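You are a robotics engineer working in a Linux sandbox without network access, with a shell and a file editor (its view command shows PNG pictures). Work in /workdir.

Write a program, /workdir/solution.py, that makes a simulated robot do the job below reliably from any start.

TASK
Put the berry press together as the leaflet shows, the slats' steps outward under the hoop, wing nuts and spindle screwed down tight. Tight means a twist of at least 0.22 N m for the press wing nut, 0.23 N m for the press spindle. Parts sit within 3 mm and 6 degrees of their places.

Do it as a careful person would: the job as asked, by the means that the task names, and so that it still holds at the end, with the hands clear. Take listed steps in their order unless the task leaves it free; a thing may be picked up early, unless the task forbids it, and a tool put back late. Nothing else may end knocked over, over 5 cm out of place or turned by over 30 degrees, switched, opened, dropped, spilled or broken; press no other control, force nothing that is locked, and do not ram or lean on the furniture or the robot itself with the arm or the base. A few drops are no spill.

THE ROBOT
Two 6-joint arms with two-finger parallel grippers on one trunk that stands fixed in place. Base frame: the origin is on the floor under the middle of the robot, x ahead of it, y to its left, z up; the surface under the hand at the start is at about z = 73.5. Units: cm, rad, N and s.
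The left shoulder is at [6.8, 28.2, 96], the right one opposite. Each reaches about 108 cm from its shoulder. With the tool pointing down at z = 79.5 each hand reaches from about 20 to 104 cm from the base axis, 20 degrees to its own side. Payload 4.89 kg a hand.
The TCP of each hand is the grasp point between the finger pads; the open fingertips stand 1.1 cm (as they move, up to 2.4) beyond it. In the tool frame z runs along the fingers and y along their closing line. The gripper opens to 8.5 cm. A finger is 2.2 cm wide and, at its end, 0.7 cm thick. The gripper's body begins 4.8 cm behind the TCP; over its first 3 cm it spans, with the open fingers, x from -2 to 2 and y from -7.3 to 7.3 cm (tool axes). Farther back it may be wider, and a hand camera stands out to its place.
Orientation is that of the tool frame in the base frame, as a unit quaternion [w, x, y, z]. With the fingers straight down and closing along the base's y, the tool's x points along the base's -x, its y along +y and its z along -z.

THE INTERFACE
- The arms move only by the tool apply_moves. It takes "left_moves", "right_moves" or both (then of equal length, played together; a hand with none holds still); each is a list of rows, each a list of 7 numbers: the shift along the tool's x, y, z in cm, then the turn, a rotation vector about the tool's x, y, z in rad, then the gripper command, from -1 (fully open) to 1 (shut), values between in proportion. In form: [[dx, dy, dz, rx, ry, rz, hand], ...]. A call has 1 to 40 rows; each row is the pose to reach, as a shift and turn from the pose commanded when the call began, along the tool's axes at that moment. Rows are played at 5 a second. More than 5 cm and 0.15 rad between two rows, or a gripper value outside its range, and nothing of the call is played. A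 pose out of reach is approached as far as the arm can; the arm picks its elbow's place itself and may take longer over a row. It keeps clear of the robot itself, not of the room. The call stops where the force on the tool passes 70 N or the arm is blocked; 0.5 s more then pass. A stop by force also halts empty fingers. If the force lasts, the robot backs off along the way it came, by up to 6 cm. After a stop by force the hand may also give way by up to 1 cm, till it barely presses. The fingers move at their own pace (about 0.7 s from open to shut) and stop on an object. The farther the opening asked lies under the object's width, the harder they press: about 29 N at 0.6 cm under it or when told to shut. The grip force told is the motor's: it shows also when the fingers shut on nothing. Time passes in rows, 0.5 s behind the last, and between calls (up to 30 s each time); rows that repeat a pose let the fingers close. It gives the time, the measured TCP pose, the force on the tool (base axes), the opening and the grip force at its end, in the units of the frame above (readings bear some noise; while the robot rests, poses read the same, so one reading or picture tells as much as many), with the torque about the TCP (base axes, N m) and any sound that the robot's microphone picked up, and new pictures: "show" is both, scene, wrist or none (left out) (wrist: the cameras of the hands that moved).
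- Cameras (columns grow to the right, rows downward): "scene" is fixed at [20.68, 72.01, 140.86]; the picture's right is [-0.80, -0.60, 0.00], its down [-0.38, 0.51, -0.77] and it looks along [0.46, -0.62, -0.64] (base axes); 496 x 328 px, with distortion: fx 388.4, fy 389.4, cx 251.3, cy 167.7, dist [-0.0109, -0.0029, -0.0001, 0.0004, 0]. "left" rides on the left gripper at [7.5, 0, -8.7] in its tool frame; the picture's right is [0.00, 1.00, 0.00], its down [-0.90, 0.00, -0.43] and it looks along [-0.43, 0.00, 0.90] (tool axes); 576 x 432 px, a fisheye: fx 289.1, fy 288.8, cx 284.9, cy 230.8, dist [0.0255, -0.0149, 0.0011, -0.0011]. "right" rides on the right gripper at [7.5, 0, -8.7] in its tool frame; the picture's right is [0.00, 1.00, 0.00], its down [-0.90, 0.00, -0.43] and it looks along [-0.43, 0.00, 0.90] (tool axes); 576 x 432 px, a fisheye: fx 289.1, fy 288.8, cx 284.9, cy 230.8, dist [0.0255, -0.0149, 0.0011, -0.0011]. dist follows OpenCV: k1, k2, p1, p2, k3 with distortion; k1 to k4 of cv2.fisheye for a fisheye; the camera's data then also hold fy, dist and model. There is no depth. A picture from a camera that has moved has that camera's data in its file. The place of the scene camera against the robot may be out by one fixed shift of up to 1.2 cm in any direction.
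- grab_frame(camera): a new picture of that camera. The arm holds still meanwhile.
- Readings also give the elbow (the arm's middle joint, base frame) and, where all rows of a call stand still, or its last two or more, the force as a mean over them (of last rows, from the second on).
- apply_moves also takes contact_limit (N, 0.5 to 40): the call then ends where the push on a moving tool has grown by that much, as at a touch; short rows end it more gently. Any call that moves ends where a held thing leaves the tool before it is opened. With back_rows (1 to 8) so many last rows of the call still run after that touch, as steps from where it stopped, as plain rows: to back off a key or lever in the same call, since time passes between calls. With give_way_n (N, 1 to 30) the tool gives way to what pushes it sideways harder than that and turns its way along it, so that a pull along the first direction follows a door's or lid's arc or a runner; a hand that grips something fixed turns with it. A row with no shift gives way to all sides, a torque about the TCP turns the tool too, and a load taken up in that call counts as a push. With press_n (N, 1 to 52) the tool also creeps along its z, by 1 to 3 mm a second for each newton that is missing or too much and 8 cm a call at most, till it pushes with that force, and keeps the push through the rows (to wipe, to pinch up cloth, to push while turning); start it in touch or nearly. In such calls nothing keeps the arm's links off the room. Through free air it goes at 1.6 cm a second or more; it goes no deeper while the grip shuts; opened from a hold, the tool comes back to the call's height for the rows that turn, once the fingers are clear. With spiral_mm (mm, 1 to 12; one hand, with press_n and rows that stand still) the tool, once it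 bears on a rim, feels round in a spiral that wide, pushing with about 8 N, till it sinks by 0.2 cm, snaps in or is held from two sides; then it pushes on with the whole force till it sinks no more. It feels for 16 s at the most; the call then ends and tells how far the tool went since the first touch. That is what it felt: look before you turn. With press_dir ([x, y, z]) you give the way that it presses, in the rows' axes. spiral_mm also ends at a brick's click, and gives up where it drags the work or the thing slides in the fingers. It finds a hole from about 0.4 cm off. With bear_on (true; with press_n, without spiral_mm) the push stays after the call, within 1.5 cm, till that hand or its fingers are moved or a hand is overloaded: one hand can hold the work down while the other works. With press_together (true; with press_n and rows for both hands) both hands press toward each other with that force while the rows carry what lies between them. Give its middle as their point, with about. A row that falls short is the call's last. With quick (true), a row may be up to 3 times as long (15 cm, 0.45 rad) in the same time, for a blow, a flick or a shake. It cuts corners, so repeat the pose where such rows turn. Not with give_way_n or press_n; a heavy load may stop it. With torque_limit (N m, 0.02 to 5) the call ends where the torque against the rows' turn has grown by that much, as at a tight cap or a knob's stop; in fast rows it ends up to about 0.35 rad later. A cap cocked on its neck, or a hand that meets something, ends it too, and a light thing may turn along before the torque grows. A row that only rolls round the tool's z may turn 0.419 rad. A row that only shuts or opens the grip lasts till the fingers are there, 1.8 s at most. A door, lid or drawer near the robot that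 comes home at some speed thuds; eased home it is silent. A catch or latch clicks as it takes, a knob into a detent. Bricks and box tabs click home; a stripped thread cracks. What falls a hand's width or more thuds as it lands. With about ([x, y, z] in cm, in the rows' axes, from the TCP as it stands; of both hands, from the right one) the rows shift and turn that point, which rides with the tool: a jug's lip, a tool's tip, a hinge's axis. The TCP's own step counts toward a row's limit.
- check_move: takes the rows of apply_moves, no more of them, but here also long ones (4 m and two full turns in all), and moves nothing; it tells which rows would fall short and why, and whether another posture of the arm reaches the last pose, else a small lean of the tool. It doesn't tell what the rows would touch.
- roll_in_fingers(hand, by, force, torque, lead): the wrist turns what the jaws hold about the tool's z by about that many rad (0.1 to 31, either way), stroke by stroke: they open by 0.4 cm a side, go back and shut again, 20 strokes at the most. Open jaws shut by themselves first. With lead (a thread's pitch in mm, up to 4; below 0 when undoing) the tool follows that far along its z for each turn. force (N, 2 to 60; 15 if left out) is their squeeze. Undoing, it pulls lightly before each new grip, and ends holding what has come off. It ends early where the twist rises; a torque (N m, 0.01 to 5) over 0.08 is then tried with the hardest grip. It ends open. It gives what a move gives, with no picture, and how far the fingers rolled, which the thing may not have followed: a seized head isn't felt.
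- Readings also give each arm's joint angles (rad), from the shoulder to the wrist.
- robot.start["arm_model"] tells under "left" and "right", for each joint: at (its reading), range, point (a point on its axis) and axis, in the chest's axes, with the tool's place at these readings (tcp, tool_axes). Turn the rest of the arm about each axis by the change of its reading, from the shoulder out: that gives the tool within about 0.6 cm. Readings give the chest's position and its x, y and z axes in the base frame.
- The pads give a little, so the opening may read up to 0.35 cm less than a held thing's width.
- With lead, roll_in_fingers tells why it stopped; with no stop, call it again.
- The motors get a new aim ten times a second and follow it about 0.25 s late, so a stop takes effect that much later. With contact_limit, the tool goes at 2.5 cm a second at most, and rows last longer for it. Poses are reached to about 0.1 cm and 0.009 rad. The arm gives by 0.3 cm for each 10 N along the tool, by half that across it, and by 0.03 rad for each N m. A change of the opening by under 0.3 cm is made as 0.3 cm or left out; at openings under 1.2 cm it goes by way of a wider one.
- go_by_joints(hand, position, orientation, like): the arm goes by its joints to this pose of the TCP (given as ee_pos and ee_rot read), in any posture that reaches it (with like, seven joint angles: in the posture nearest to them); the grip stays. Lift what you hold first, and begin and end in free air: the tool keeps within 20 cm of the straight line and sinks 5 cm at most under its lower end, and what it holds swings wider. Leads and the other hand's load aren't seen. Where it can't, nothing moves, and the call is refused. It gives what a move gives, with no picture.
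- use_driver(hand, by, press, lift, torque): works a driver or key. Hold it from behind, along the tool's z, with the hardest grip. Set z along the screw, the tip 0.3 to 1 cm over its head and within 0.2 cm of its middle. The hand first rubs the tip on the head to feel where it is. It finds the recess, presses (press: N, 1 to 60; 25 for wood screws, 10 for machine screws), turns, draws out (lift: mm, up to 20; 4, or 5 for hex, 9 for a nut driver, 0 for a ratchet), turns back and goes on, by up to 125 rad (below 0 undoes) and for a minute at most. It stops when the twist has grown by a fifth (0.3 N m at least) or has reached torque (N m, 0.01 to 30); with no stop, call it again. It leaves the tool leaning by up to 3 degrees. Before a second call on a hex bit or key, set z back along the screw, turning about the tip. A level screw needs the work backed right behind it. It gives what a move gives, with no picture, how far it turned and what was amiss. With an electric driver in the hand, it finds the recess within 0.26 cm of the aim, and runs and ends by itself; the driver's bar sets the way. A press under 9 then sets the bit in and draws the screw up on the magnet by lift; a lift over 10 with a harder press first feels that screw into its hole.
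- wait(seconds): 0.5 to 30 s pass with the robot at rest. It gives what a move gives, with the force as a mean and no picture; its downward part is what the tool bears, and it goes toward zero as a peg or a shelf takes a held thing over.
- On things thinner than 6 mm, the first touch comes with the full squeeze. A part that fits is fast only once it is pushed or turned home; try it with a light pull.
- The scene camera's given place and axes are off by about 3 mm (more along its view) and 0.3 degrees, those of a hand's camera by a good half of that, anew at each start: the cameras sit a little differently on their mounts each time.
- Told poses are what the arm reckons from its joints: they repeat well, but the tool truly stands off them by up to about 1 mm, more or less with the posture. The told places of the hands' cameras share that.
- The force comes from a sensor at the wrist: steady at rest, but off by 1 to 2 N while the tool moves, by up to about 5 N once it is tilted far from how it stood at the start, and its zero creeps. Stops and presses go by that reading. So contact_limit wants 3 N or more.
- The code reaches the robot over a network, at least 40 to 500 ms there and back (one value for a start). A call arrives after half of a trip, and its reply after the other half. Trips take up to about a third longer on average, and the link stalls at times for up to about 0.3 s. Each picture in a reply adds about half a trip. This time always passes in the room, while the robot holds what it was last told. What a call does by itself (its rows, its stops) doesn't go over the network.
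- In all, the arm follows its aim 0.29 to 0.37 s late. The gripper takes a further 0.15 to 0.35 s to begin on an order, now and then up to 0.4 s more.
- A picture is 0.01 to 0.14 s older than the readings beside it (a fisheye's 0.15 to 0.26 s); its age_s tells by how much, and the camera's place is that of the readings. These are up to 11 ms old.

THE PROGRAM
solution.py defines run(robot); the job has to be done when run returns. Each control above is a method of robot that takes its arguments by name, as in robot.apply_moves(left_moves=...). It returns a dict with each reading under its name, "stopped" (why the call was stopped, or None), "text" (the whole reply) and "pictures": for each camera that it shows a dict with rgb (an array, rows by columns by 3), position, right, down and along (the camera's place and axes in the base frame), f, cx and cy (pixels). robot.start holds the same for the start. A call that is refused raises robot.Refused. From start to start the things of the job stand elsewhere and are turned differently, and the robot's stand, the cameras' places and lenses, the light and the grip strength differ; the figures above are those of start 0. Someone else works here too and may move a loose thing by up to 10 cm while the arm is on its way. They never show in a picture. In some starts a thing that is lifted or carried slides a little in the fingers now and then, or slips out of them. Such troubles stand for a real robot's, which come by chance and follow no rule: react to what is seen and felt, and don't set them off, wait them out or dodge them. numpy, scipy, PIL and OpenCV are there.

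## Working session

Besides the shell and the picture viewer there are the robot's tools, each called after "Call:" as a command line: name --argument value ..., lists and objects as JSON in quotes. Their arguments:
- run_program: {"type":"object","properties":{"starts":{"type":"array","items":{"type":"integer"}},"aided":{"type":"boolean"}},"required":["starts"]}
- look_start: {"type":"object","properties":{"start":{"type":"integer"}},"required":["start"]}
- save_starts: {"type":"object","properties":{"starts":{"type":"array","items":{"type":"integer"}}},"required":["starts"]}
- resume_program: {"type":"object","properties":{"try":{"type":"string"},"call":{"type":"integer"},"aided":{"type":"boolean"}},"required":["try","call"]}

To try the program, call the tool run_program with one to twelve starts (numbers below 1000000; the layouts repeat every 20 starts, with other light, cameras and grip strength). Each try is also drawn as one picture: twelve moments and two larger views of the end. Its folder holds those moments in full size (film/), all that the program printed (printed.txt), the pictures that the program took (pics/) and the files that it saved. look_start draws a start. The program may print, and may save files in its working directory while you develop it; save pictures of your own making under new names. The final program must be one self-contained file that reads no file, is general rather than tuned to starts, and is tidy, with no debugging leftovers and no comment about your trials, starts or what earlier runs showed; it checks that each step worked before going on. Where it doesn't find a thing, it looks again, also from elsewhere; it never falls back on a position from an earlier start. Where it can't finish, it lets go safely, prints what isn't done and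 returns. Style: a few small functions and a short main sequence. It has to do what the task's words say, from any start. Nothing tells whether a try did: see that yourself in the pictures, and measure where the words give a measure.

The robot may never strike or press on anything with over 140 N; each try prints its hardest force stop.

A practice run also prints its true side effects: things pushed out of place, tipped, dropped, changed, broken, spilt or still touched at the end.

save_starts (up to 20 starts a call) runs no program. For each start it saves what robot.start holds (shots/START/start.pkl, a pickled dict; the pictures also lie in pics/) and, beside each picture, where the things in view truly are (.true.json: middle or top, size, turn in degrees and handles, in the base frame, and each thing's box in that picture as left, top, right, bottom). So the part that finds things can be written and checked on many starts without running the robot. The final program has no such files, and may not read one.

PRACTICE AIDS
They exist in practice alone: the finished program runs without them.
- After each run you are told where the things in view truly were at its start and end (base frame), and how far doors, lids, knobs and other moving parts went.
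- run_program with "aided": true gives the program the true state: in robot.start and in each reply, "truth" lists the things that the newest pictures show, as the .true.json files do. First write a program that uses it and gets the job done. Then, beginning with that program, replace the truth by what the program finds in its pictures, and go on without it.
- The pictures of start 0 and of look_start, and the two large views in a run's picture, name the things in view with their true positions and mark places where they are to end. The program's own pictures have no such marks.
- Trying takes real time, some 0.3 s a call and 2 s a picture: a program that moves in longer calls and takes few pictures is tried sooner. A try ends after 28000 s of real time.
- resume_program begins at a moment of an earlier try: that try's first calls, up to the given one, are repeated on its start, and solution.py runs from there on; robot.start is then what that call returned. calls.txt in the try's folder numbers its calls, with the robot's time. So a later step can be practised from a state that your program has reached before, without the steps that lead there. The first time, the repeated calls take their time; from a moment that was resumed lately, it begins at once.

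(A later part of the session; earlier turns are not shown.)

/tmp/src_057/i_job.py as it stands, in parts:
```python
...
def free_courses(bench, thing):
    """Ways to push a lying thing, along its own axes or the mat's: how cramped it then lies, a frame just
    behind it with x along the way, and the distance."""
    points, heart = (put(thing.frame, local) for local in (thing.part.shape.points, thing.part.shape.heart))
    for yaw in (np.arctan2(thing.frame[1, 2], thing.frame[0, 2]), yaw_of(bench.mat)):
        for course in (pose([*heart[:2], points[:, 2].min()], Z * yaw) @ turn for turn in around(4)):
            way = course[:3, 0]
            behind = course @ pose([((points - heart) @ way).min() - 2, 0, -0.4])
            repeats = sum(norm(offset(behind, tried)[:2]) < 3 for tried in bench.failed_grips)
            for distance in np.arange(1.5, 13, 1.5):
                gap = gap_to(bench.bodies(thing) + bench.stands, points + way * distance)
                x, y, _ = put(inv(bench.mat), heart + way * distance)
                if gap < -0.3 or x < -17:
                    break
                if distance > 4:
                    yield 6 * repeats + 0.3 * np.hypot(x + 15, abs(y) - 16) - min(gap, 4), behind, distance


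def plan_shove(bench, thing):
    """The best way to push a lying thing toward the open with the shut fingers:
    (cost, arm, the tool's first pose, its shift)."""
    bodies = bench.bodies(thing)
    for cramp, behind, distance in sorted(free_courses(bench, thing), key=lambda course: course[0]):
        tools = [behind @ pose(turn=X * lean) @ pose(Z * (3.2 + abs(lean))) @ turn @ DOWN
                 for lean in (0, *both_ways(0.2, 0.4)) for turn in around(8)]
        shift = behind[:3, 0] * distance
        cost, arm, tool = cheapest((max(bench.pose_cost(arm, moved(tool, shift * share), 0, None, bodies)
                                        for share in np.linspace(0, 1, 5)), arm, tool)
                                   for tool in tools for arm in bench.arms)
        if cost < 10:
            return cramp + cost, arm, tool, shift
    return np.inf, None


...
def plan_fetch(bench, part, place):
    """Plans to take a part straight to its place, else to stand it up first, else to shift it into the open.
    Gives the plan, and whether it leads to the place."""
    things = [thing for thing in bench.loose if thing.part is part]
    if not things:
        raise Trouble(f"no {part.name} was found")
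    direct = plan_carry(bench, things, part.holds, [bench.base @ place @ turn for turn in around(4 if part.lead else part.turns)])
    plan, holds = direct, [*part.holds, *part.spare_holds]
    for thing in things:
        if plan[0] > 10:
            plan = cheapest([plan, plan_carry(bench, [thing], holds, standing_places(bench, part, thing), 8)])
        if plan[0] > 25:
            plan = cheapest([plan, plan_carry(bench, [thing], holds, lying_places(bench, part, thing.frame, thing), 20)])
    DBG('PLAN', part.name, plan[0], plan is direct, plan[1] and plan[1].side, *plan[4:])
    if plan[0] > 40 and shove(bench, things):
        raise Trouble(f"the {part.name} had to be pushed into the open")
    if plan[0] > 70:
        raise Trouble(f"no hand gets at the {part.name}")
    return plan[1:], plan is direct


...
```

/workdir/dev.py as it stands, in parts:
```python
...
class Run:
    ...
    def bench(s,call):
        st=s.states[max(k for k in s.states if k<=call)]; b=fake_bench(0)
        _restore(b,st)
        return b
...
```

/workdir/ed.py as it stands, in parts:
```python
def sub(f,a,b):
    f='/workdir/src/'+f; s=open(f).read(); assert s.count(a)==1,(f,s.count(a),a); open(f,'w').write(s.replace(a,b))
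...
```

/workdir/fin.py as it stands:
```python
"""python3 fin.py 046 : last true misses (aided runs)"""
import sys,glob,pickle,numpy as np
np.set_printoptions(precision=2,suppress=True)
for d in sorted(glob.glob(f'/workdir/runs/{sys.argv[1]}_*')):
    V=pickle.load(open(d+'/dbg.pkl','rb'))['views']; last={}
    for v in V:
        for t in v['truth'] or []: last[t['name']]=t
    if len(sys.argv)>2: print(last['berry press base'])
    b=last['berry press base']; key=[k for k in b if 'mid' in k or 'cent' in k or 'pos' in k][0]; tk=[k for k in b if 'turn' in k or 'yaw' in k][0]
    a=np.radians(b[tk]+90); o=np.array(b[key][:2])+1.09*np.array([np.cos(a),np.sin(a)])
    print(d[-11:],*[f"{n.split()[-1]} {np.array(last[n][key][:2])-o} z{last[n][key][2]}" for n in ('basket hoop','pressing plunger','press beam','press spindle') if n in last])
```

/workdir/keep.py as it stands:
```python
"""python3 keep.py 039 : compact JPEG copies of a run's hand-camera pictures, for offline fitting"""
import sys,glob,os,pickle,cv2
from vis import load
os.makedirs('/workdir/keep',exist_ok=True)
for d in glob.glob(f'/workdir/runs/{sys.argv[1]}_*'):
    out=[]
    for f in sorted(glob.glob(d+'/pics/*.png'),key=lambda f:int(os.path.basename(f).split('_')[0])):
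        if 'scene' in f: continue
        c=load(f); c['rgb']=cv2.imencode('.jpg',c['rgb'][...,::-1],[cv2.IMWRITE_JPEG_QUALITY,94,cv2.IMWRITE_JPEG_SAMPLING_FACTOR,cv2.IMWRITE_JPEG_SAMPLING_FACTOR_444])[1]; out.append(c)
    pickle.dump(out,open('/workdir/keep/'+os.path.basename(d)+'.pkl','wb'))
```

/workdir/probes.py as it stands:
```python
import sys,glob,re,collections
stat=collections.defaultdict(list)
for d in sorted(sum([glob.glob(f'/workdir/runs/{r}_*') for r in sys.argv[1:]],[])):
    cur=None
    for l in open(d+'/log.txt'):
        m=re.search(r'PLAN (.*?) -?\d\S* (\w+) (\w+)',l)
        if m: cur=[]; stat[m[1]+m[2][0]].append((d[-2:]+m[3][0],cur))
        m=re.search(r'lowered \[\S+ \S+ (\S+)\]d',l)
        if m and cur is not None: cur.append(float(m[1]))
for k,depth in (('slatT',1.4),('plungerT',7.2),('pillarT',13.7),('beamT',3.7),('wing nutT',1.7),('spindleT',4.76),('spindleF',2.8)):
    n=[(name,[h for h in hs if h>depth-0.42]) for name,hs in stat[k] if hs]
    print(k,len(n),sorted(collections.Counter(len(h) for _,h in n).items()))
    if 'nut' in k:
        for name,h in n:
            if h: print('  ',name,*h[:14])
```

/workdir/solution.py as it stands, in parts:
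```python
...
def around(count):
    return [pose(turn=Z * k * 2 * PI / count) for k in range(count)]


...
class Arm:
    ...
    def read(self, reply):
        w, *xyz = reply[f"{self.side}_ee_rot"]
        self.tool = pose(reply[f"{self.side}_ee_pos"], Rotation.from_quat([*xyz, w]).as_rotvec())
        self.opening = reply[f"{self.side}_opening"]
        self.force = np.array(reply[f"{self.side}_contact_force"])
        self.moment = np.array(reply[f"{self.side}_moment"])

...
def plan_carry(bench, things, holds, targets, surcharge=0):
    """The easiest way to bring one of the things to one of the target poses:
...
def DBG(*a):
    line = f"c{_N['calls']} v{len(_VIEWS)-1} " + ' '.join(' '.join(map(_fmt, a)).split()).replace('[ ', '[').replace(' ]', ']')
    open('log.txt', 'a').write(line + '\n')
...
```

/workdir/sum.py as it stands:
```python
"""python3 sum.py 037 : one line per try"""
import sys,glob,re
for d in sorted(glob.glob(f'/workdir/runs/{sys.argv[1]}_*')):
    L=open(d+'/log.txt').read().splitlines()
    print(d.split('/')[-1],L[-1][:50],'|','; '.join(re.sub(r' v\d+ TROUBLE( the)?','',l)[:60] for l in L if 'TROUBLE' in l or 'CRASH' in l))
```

```bash
cd /workdir; python3 keep.py 058; python3 sum.py 058; python3 fin.py 058 | cut -c1-100; python3 probes.py 058 | grep -v '^   '; for d in runs/058_*; do grep -A5 straighten $d/log.txt | grep stroke | head -3 | awk '{printf "%s %s %s%s %s %s | ", $4,$5,"",$6,$7,$8}'; echo; done; grep "hoop\|centre\|slid" runs/058_start75/log.txt | grep -v "survey" | cut -c1-130 | awk '!/ hoop -?[0-9]/' | head -50
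```

```text
058_start73 c678 v143 END real 4825.67 cpu 530.07 | c161 slat is not where it was
058_start74 c596 v124 END real 4048.54 cpu 393.51 | 
058_start75 c719 v158 END real 4797.17 cpu 527.63 | c242 hoop does not sit in its place; c294 plunger is not where it was
058_start76 c662 v137 END real 4529.36 cpu 451.42 | c253 plunger is not where it was
058_start77 c621 v126 END real 4178.71 cpu 403.70 | 
058_start78 c651 v139 END real 4292.15 cpu 426.36 | c437 wing nut slipped out of the fingers
058_start79 c602 v126 END real 4287.54 cpu 395.27 | 
058_start80 c741 v162 END real 4586.61 cpu 521.69 | c313 pillar slipped out of the fingers; c390 wing nut is not where it was; c424 wing nut slipped out of the fingers
058_start81 c581 v124 END real 3903.07 cpu 384.43 | 
058_start82 c607 v125 END real 4002.90 cpu 391.90 | 
058_start83 c627 v127 END real 4162.61 cpu 400.65 | 
058_start84 c638 v136 END real 4375.52 cpu 469.91 | c214 hoop slipped out of the fingers
058_start73 hoop [0.11 0.  ] z84.6 plunger [0.01 0.  ] z81.5 beam [0.01 0.  ] z88.4
058_start74 hoop [0.01 0.1 ] z84.6 plunger [ 0.01 -0.1 ] z81.5 beam [0.01 0.  ] z88.4
058_start75 hoop [-0.09 -0.1 ] z84.6 plunger [-0.19  0.  ] z81.5 beam [-0.09  0.1 ] z88.4
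058_start76 hoop [ 0.01 -0.1 ] z84.6 plunger [-0.09  0.  ] z81.5 beam [0.11 0.  ] z88.4
058_start77 hoop [ 0.01 -0.1 ] z84.7 plunger [-0.09  0.  ] z81.5 beam [-0.09  0.1 ] z88.4 spindle [-
058_start78 hoop [0.01 0.1 ] z84.6 plunger [-0.09  0.1 ] z81.5 beam [0.01 0.  ] z88.4 spindle [ -6.3
058_start79 hoop [ 0.01 -0.06] z84.6 plunger [0.01 0.14] z81.5 beam [ 0.01 -0.06] z88.4
058_start80 hoop [ 0.01 -0.1 ] z84.6 plunger [ 0.01 -0.1 ] z81.5 beam [0.01 0.1 ] z88.4 spindle [-10
058_start81 hoop [0.11 0.1 ] z84.6 plunger [0.01 0.  ] z81.5 beam [ 0.11 -0.1 ] z88.4
058_start82 hoop [0.01 0.02] z84.6 plunger [-0.09 -0.08] z81.5 beam [-0.09  0.02] z88.4 spindle [-10
058_start83 hoop [0.01 0.  ] z84.6 plunger [-0.09 -0.1 ] z81.5 beam [ 0.01 -0.1 ] z88.4
058_start84 hoop [0.01 0.1 ] z84.6 plunger [-0.09  0.  ] z81.5 beam [0.01 0.1 ] z88.4 spindle [0.01 
slatT 96 [(0, 76), (1, 7), (2, 7), (3, 3), (4, 1), (5, 2)]
plungerT 12 [(0, 11), (3, 1)]
pillarT 24 [(0, 24)]
beamT 12 [(0, 12)]
wing nutT 24 [(0, 9), (1, 1), (2, 4), (3, 2), (5, 1), (6, 6), (15, 1)]
spindleT 12 [(0, 12)]
spindleF 12 [(0, 12)]
1.99 1.99 [3.9 2.1 1.8] | 1.69 1.62 [-2.7 -3.3 1.8] | 1.39 1.33 [-2.3 -3.8 3.3] | 
1.80 1.80 [-0.7 3.5 3.2] | 1.50 1.43 [1.9 4.6 2.4] | 1.20 1.24 [4.1 -2. 2.4] | 
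1.90 1.90 [-7. 1. 2.8] | 1.60 1.53 [-2.1 5. 2.8] | 1.30 1.18 [-1.8 4.4 0.7] | 
1.80 1.80 [-2.8 1.9 2.9] | 1.50 1.41 [1.7 4.3 1.6] | 1.20 1.11 [2.7 2.3 1.8] | 
2.24 2.24 [-1.2 0.8 4.4] | 1.94 1.83 [-6.3 0.8 2.7] | 1.64 1.68 [-0.4 -0.3 2.2] | 
2.17 2.17 [0.4 -0.2 1.8] | 1.87 1.78 [0.3 2.8 1.7] | 1.57 1.44 [1.9 3.9 0.] | 
1.99 1.99 [2.8 0.4 1.7] | 1.69 1.50 [1. -2.9 2.] | 1.39 1.21 [2.6 -0.9 1.3] | 
2.02 2.02 [-3. 0.3 4.1] | 1.72 1.71 [-5.2 1. 2.2] | 1.42 1.36 [-3.2 -0.6 1.8] | 
2.04 2.04 [1.8 0.9 1.7] | 1.74 1.71 [4.3 -0.4 1.9] | 1.44 1.52 [-0.1 0.2 2.4] | 
2.14 2.14 [-1.5 1. 4.] | 1.84 1.65 [-3. 0.7 3.1] | 1.54 1.58 [0.4 -0.5 2.] | 
1.99 1.99 [1.9 -1.6 3.8] | 1.69 1.52 [-2.7 -8. 1.2] | 1.39 1.42 [-2.4 -1.9 2.7] | 
2.13 2.13 [-2.4 -0.3 4.4] | 1.83 1.65 [-0.4 7.5 2.4] | 1.53 1.52 [3.3 1.1 2.2] | 
c206 v68 sight hoop left [48.45 33.19 75.1]r[73.8 -7.6 5.7] [0.02 0.03 0.13]d[2.4 -1. -0.4] 0.48
c211 v69 held hoop [0.1 0.05 -0.03]d[0.1 0.4 0.4] 0.44 1.19
c213 v70 held hoop [-0.01 -0. -0.01]d[0. 0. -0.] 0.42 1.19
c215 v71 held hoop [-0. -0. 0.05]d[0.3 -0.2 0.1] 0.43 1.19
c233 v72 slid [0.08 -0.02 0.03]d[0.4 2.9 0.4] 0.54
c233 v72 centre [-0.03 -0.06 0.1]d[0.6 2.8 0.5] [-2.2 0.7 0.6]
c236 v73 placed 8 hoop [-0.47 -0.4 -0.13] 1.22 0.54 0.98
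c242 v76 placed 8 hoop [-0.56 -0.42 -0.1] 3.51 0.49 0.96
c242 v76 TROUBLE the hoop does not sit in its place
c261 v85 strays hoop [0.49]
c261 v85 at hoop [-0.51 -0.4 9.52]r[3.4 -3.7 3.] 0.49
c268 v88 sight hoop left [58.2 3.98 83.87]r[-176.5 3.3 -3.7] [-0.02 -0.01 0.06]d[0.6 0.5 0.2] 0.50
c285 v89 slid [-0.04 -0.04 -0.01]d[-0.3 -0.5 -0.1] 0.56
c285 v89 centre [-0.07 -0. -0.14]d[-0. -0.4 -0.1] [-2.7 -1.4 1.3]
c287 v90 slid [-0.01 0.01 0.]d[-0. -0.1 0.] 0.57
c287 v90 centre [-0.07 -0. -0.14]d[-0.2 -0.4 -0.1] [-2.6 -1.5 1.6]
c290 v91 placed 8 hoop [-0.11 -0.02 -0.14] 0.82 0.47 0.86
c300 v96 placed 8 hoop [-0.09 -0.01 -0.24] 0.74 0.50 0.96
c337 v108 centre [0.11 0.11 -0.11]d[0.2 0. -0.] [-1.6 0.5 4.3]
c339 v109 centre [0.01 0.08 -0.08]d[0.1 0.2 -0.1] [-0.7 0.1 0.3]
c341 v110 centre [-0.03 -0.03 -0.11]d[0.2 0.1 -0.] [-0.9 0.6 -0.1]
c717 v158 placed 8 hoop [-0.08 -0.12 -0.2] 0.71 0.48 0.91
```

```bash
cd /workdir && python3 probes.py 058 | grep '^   '; s=$(python3 probes.py 058 | awk 'NF>12 && /^   /{print substr($1,1,2)}'); echo $s; awk '/PLAN wing nut/{n++} n>=1' runs/058_start$s/log.txt | grep -v "TEXT\| twist \| base \|survey" | grep -B26 -A2 -m2 "stroke 0.[6-9]\|stroke 1\." | cut -c1-125 | head -70
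```

```text
   73r 1.61 1.54 1.52 1.53 1.61 1.47
   73r 1.54 1.48 1.55 1.52 1.55 1.54 1.55 1.55 1.37 1.43 1.53 1.51 1.53 1.54
   74r 1.51 1.54
   75r 1.35 1.51 1.38 1.49 1.44 1.53
   75l 1.51 1.53 1.42 1.51 1.53 1.52
   76l 1.57 1.73 1.54 1.54 1.65
   77l 1.57 1.63
   78l 1.42 1.51 1.46 1.5 1.52 1.47
   78r 1.5
   79r 1.52 1.51 1.46 1.61 1.51 1.5
   80r 1.52 1.51 1.52 1.46 1.61 1.5
   80r 1.49 1.52 1.46
   83r 1.51 1.56
   84r 1.56 1.63 1.51
   84r 1.55 1.54
73
c352 v112 PLAN wing nut 0.53 True right [0. 0. 2.78]r[0. 0. 180.] 1.80
c356 v114 sight wing nut right [64.44 -38.84 74.25]r[155.8 0. -0.] [0.03 0.06 0.]d[-0. -0. 0.6] 0.66
c359 v114 gripped [0.05 0.09 -0.01]d[0.3 -0.2 0.2] 1.82 [0. -0.3 0.6]
c361 v115 held wing nut [-0.02 0.06 0.02]d[1.4 0.4 0.4] 0.74 1.82
c363 v116 held wing nut [-0.04 -0.01 0.03]d[-0.4 -0.1 -0.2] 0.60 1.82
c363 v116 miss [0.01 -0.03 -0.43]d[0.2 -0.1 -0.] lag [0.05 0.04 0.11]d[0.1 0. -0.2]
c365 v117 held wing nut [-0.1 -0.01 0.05]d[-0.2 -0.7 -0.2] 0.60 1.82
c365 v117 miss [0.08 -0.05 -0.08]d[0. -0.5 -0.2] lag [0.01 0.05 0.13]d[0.2 -0.2 -0.1]
c367 v117 lowered [0.06 0.06 1.61]d[0.1 -0.1 0.2] [0.1 0.2 1.3] [0. 0. -0.01]
c369 v117 lowered [-0.07 -0.05 1.54]d[0.1 -0.1 -0.3] [-0.5 -0.3 0.8] [-0.03 0.05 -0.01]
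c371 v117 lowered [0.03 0.01 1.52]d[0.1 -0.1 0.2] [-0.2 -0.5 1.1] [0.05 0.03 -0.01]
c373 v117 lowered [-0.04 0.05 1.53]d[0.1 -0.1 0.2] [-0.4 -0.8 0.9] [0.12 0.04 -0.01]
c375 v117 lowered [0.06 -0.09 1.61]d[-0.4 0.2 -0.4] [0. 0.2 2.2] [0.01 0.01 -0.02]
c377 v118 held wing nut [0.01 -0.01 0.03]d[0.7 -0.6 -0.2] 0.61 1.82
c377 v118 miss [0.07 -0.06 -0.31]d[-0.8 -0.5 -0.4] lag [-0.07 0.01 -0.01]d[0.1 -0.1 0.2]
c379 v119 held wing nut [-0.01 0.01 -0.]d[0. 0. -0.] 0.57 1.82
c379 v119 miss [0.04 -0.08 -0.05]d[-0.5 0. -0.4] lag [-0.03 0.06 0.04]d[0.5 -0. 0.4]
c381 v119 lowered [-0.09 0.05 1.47]d[0.4 0.1 0.4] [-0.9 0.5 1.] [-0.07 0. -0.02]
c383 v119 lowered [-0.14 -0.03 0.69]d[0.2 -0. -0.2] [-3.3 2.3 1.7] [-0.06 0.01 -0.02]
c384 v119 stroke 0.61 0.61 [4.1 0.3 -0.1] [0.09 0.23 0.03] 1.82
c390 v119 stroke 0.54 0.29 [-3.6 0.9 1.2] [0.19 0.1 0.02] 1.82
c395 v119 stroke 0.48 0.39 [-0.6 0.9 -0.6] [-0.06 0.12 0.02] 1.82
--
c523 v129 stroke 0.41 0.29 [1. -2.3 1.] [-0.15 0.06 0.01] 1.82
c528 v129 stroke 0.35 0.21 [2.2 -0.7 0.1] [-0.03 0.06 0.03] 1.82
c533 v129 stroke 0.29 0.18 [-1.6 -4. 1.] [0.06 0.14 0.03] 1.82
c538 v129 stroke 0.22 0.11 [-0.2 -0.3 -0.5] [0.05 0.04 0.01] 1.82
c543 v129 stroke 0.16 0.07 [-0.9 -1.2 -0.3] [0.09 -0.02 0.02] 1.82
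c548 v129 stroke 0.10 -0.06 [0.6 -0.1 0.] [-0.07 0.05 0.] 1.82
c553 v129 stroke 0.10 -0.09 [-0.3 1.5 -0.3] [-0.01 0.09 -0.01] 1.82
c558 v129 stroke 0.10 -0.14 [0.3 -0.8 -0.4] [0.02 0.02 0.02] 1.82
c563 v129 stroke 0.10 -0.15 [-0.9 -0.2 0.1] [0.04 0.05 0.01] 1.82
c585 v130 placed 14 wing nut [-0.01 0.02 -0.] 0.03 0.72 1.00
c585 v130 PLAN spindle 16.66 False right [0. -1.56 5.82]r[90. -51.6 180.] 2.50
c592 v133 sight spindle right [67.59 -57.85 75.27]r[-0.8 5.5 -92.6] [0.07 0.02 0.16]d[-1.4 1.9 0.6] 0.60
c595 v133 gripped [0.01 -0.03 0.03]d[0.1 -0.2 0.3] 2.61 [1.9 0.1 3.5]
c597 v134 held spindle [-0.05 0.09 0.1]d[-2.8 2. 1.9] 0.65 2.61
c597 v134 set down spindle 2.79 [67.54 -8.63 86.75]r[-179.5 0. 0.]
c600 v135 held spindle [-0.04 0.02 -0.03]d[-0.3 -0.1 -0.1] 0.67 2.61
c600 v135 miss [0.31 -0.16 -1.71]d[-0.2 -0.4 -0.4] lag [0. 0. 0.]d[0.1 0.2 0.5]
c602 v136 held spindle [-0. -0.01 -0.]d[0. 0. -0.] 0.68 2.61
c602 v136 miss [-0.06 0.02 -0.04]d[-0.1 -0. -0.4] lag [0.03 -0.03 0.04]d[0.1 0. 0.3]
c604 v136 lowered [0.06 -0.03 1.43]d[0.1 0. 0.4] [1.2 1.3 3.5] [0.37 0.18 -0.13]
c605 v136 lowered [-0.02 0.02 0.17]d[-0. 0.1 0.3] [0.7 1. 4.1] [0.34 0.16 -0.11]
c607 v136 PLAN spindle -0.10 True right [0. 0. 8.84]r[0. 0. 180.] 1.60
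c613 v139 sight spindle right [67.53 -8.65 86.91]r[-179.4 0.8 0.4] [-0.01 -0.01 0.16]d[-0.4 -0.8 -0.1] 0.61
c616 v139 gripped [0.05 -0.04 -0.01]d[0. -0. -0.2] 1.58 [-0.2 -0.8 0.5]
c616 v139 straighten [-0.03 0.04 -2.12]d[0.4 0.8 0.]
c618 v139 lowered [0. -0.05 2.11]d[-0.1 -0.1 -0.2] [0.4 0.3 1.5] [-0.16 0.13 0.01]
c619 v139 stroke 1.99 1.99 [3.9 2.1 1.8] [-0.08 0.03 0.07] 1.58
c624 v139 stroke 1.69 1.62 [-2.7 -3.3 1.8] [0. 0.01 0.07] 1.58
c629 v139 stroke 1.39 1.33 [-2.3 -3.8 3.3] [-0.05 -0.02 0.07] 1.58
```

```bash
cd /workdir && python3 - <<'E'
exec(open('/workdir/ed.py').read())
sub('i_job.py','"""Ways to push a lying thing, along','"""Ways to push a thing, along')
sub('i_job.py','"""The best way to push a lying thing toward','"""The best way to push a thing toward')
sub('i_job.py','''    direct = plan_carry(bench, things, part.holds, [bench.base @ place @ turn for turn in around(4 if part.lead else part.turns)])
''','''    targets = [bench.base @ place @ turn for turn in around(4 if part.lead else part.turns)]
    direct = plan_carry(bench, things, part.holds, targets)
''')
E
python3 build.py final; grep -c "DBG\|open(\|truth\|pickle" solution.py; awk 'length>125' solution.py | wc -l; diff solution.py /tmp/solution_055.py; cp solution.py /tmp/solution_059.py; cp -r src /tmp/src_059
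```

```text
1473 lines
0
0
286,287c286
<     spare_holds=grips([0, 0, 1.4], 4.15, (PI / 2,), (0, 0.4, 0.8)) + grips([0, 0, 1.1], 1.8, (0,), (0.4, 0.8))
<     + grips([0, 0, 1.07], 4.15, (PI / 2,), (-1.62,), cost=-5),
---
>     spare_holds=grips([0, 0, 1.4], 4.15, (PI / 2,)) + grips([0, 0, 1.07], 4.15, (PI / 2,), (-1.62,), cost=-5),
698,699c697,698
<             stop, goal = reply["stopped"], piece[-1]
<             if not stop and "out of reach" in reply["text"] and norm(offset(self.tool, goal)) > 0.5:
---
>             stop, creeps = reply["stopped"], "press_n" in limits
>             if not stop and "out of reach" in reply["text"] and norm(offset(self.tool, piece[-1])) > 0.5:
701c700
<             self.aim = self.tool if stop else at_height(goal, self.tool[2, 3]) if "press_n" in limits else goal
---
>             self.aim = self.tool if stop or creeps else piece[-1]
1319c1318
<     """Ways to push a thing, along its own axes or the mat's: how cramped it then lies, a frame just
---
>     """Ways to push a lying thing, along its own axes or the mat's: how cramped it then lies, a frame just
1337c1336
<     """The best way to push a thing toward the open with the shut fingers:
---
>     """The best way to push a lying thing toward the open with the shut fingers:
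1353,1354c1352,1353
<     """Pushes one of the things that can't topple into the open; tells whether there was a way to."""
<     cost, *plan = cheapest(plan_shove(bench, thing) for thing in things if thing.part is NUT or lean_of(thing.frame) > 1)
---
>     """Pushes one of the lying things into the open; tells whether there was a way to."""
>     cost, *plan = cheapest(plan_shove(bench, thing) for thing in things if lean_of(thing.frame) > 1)
1371,1372c1370
<     targets = [bench.base @ place @ turn for turn in around(4 if part.lead else part.turns)]
<     direct = plan_carry(bench, things, part.holds, targets)
---
>     direct = plan_carry(bench, things, part.holds, [bench.base @ place @ turn for turn in around(4 if part.lead else part.turns)])
```

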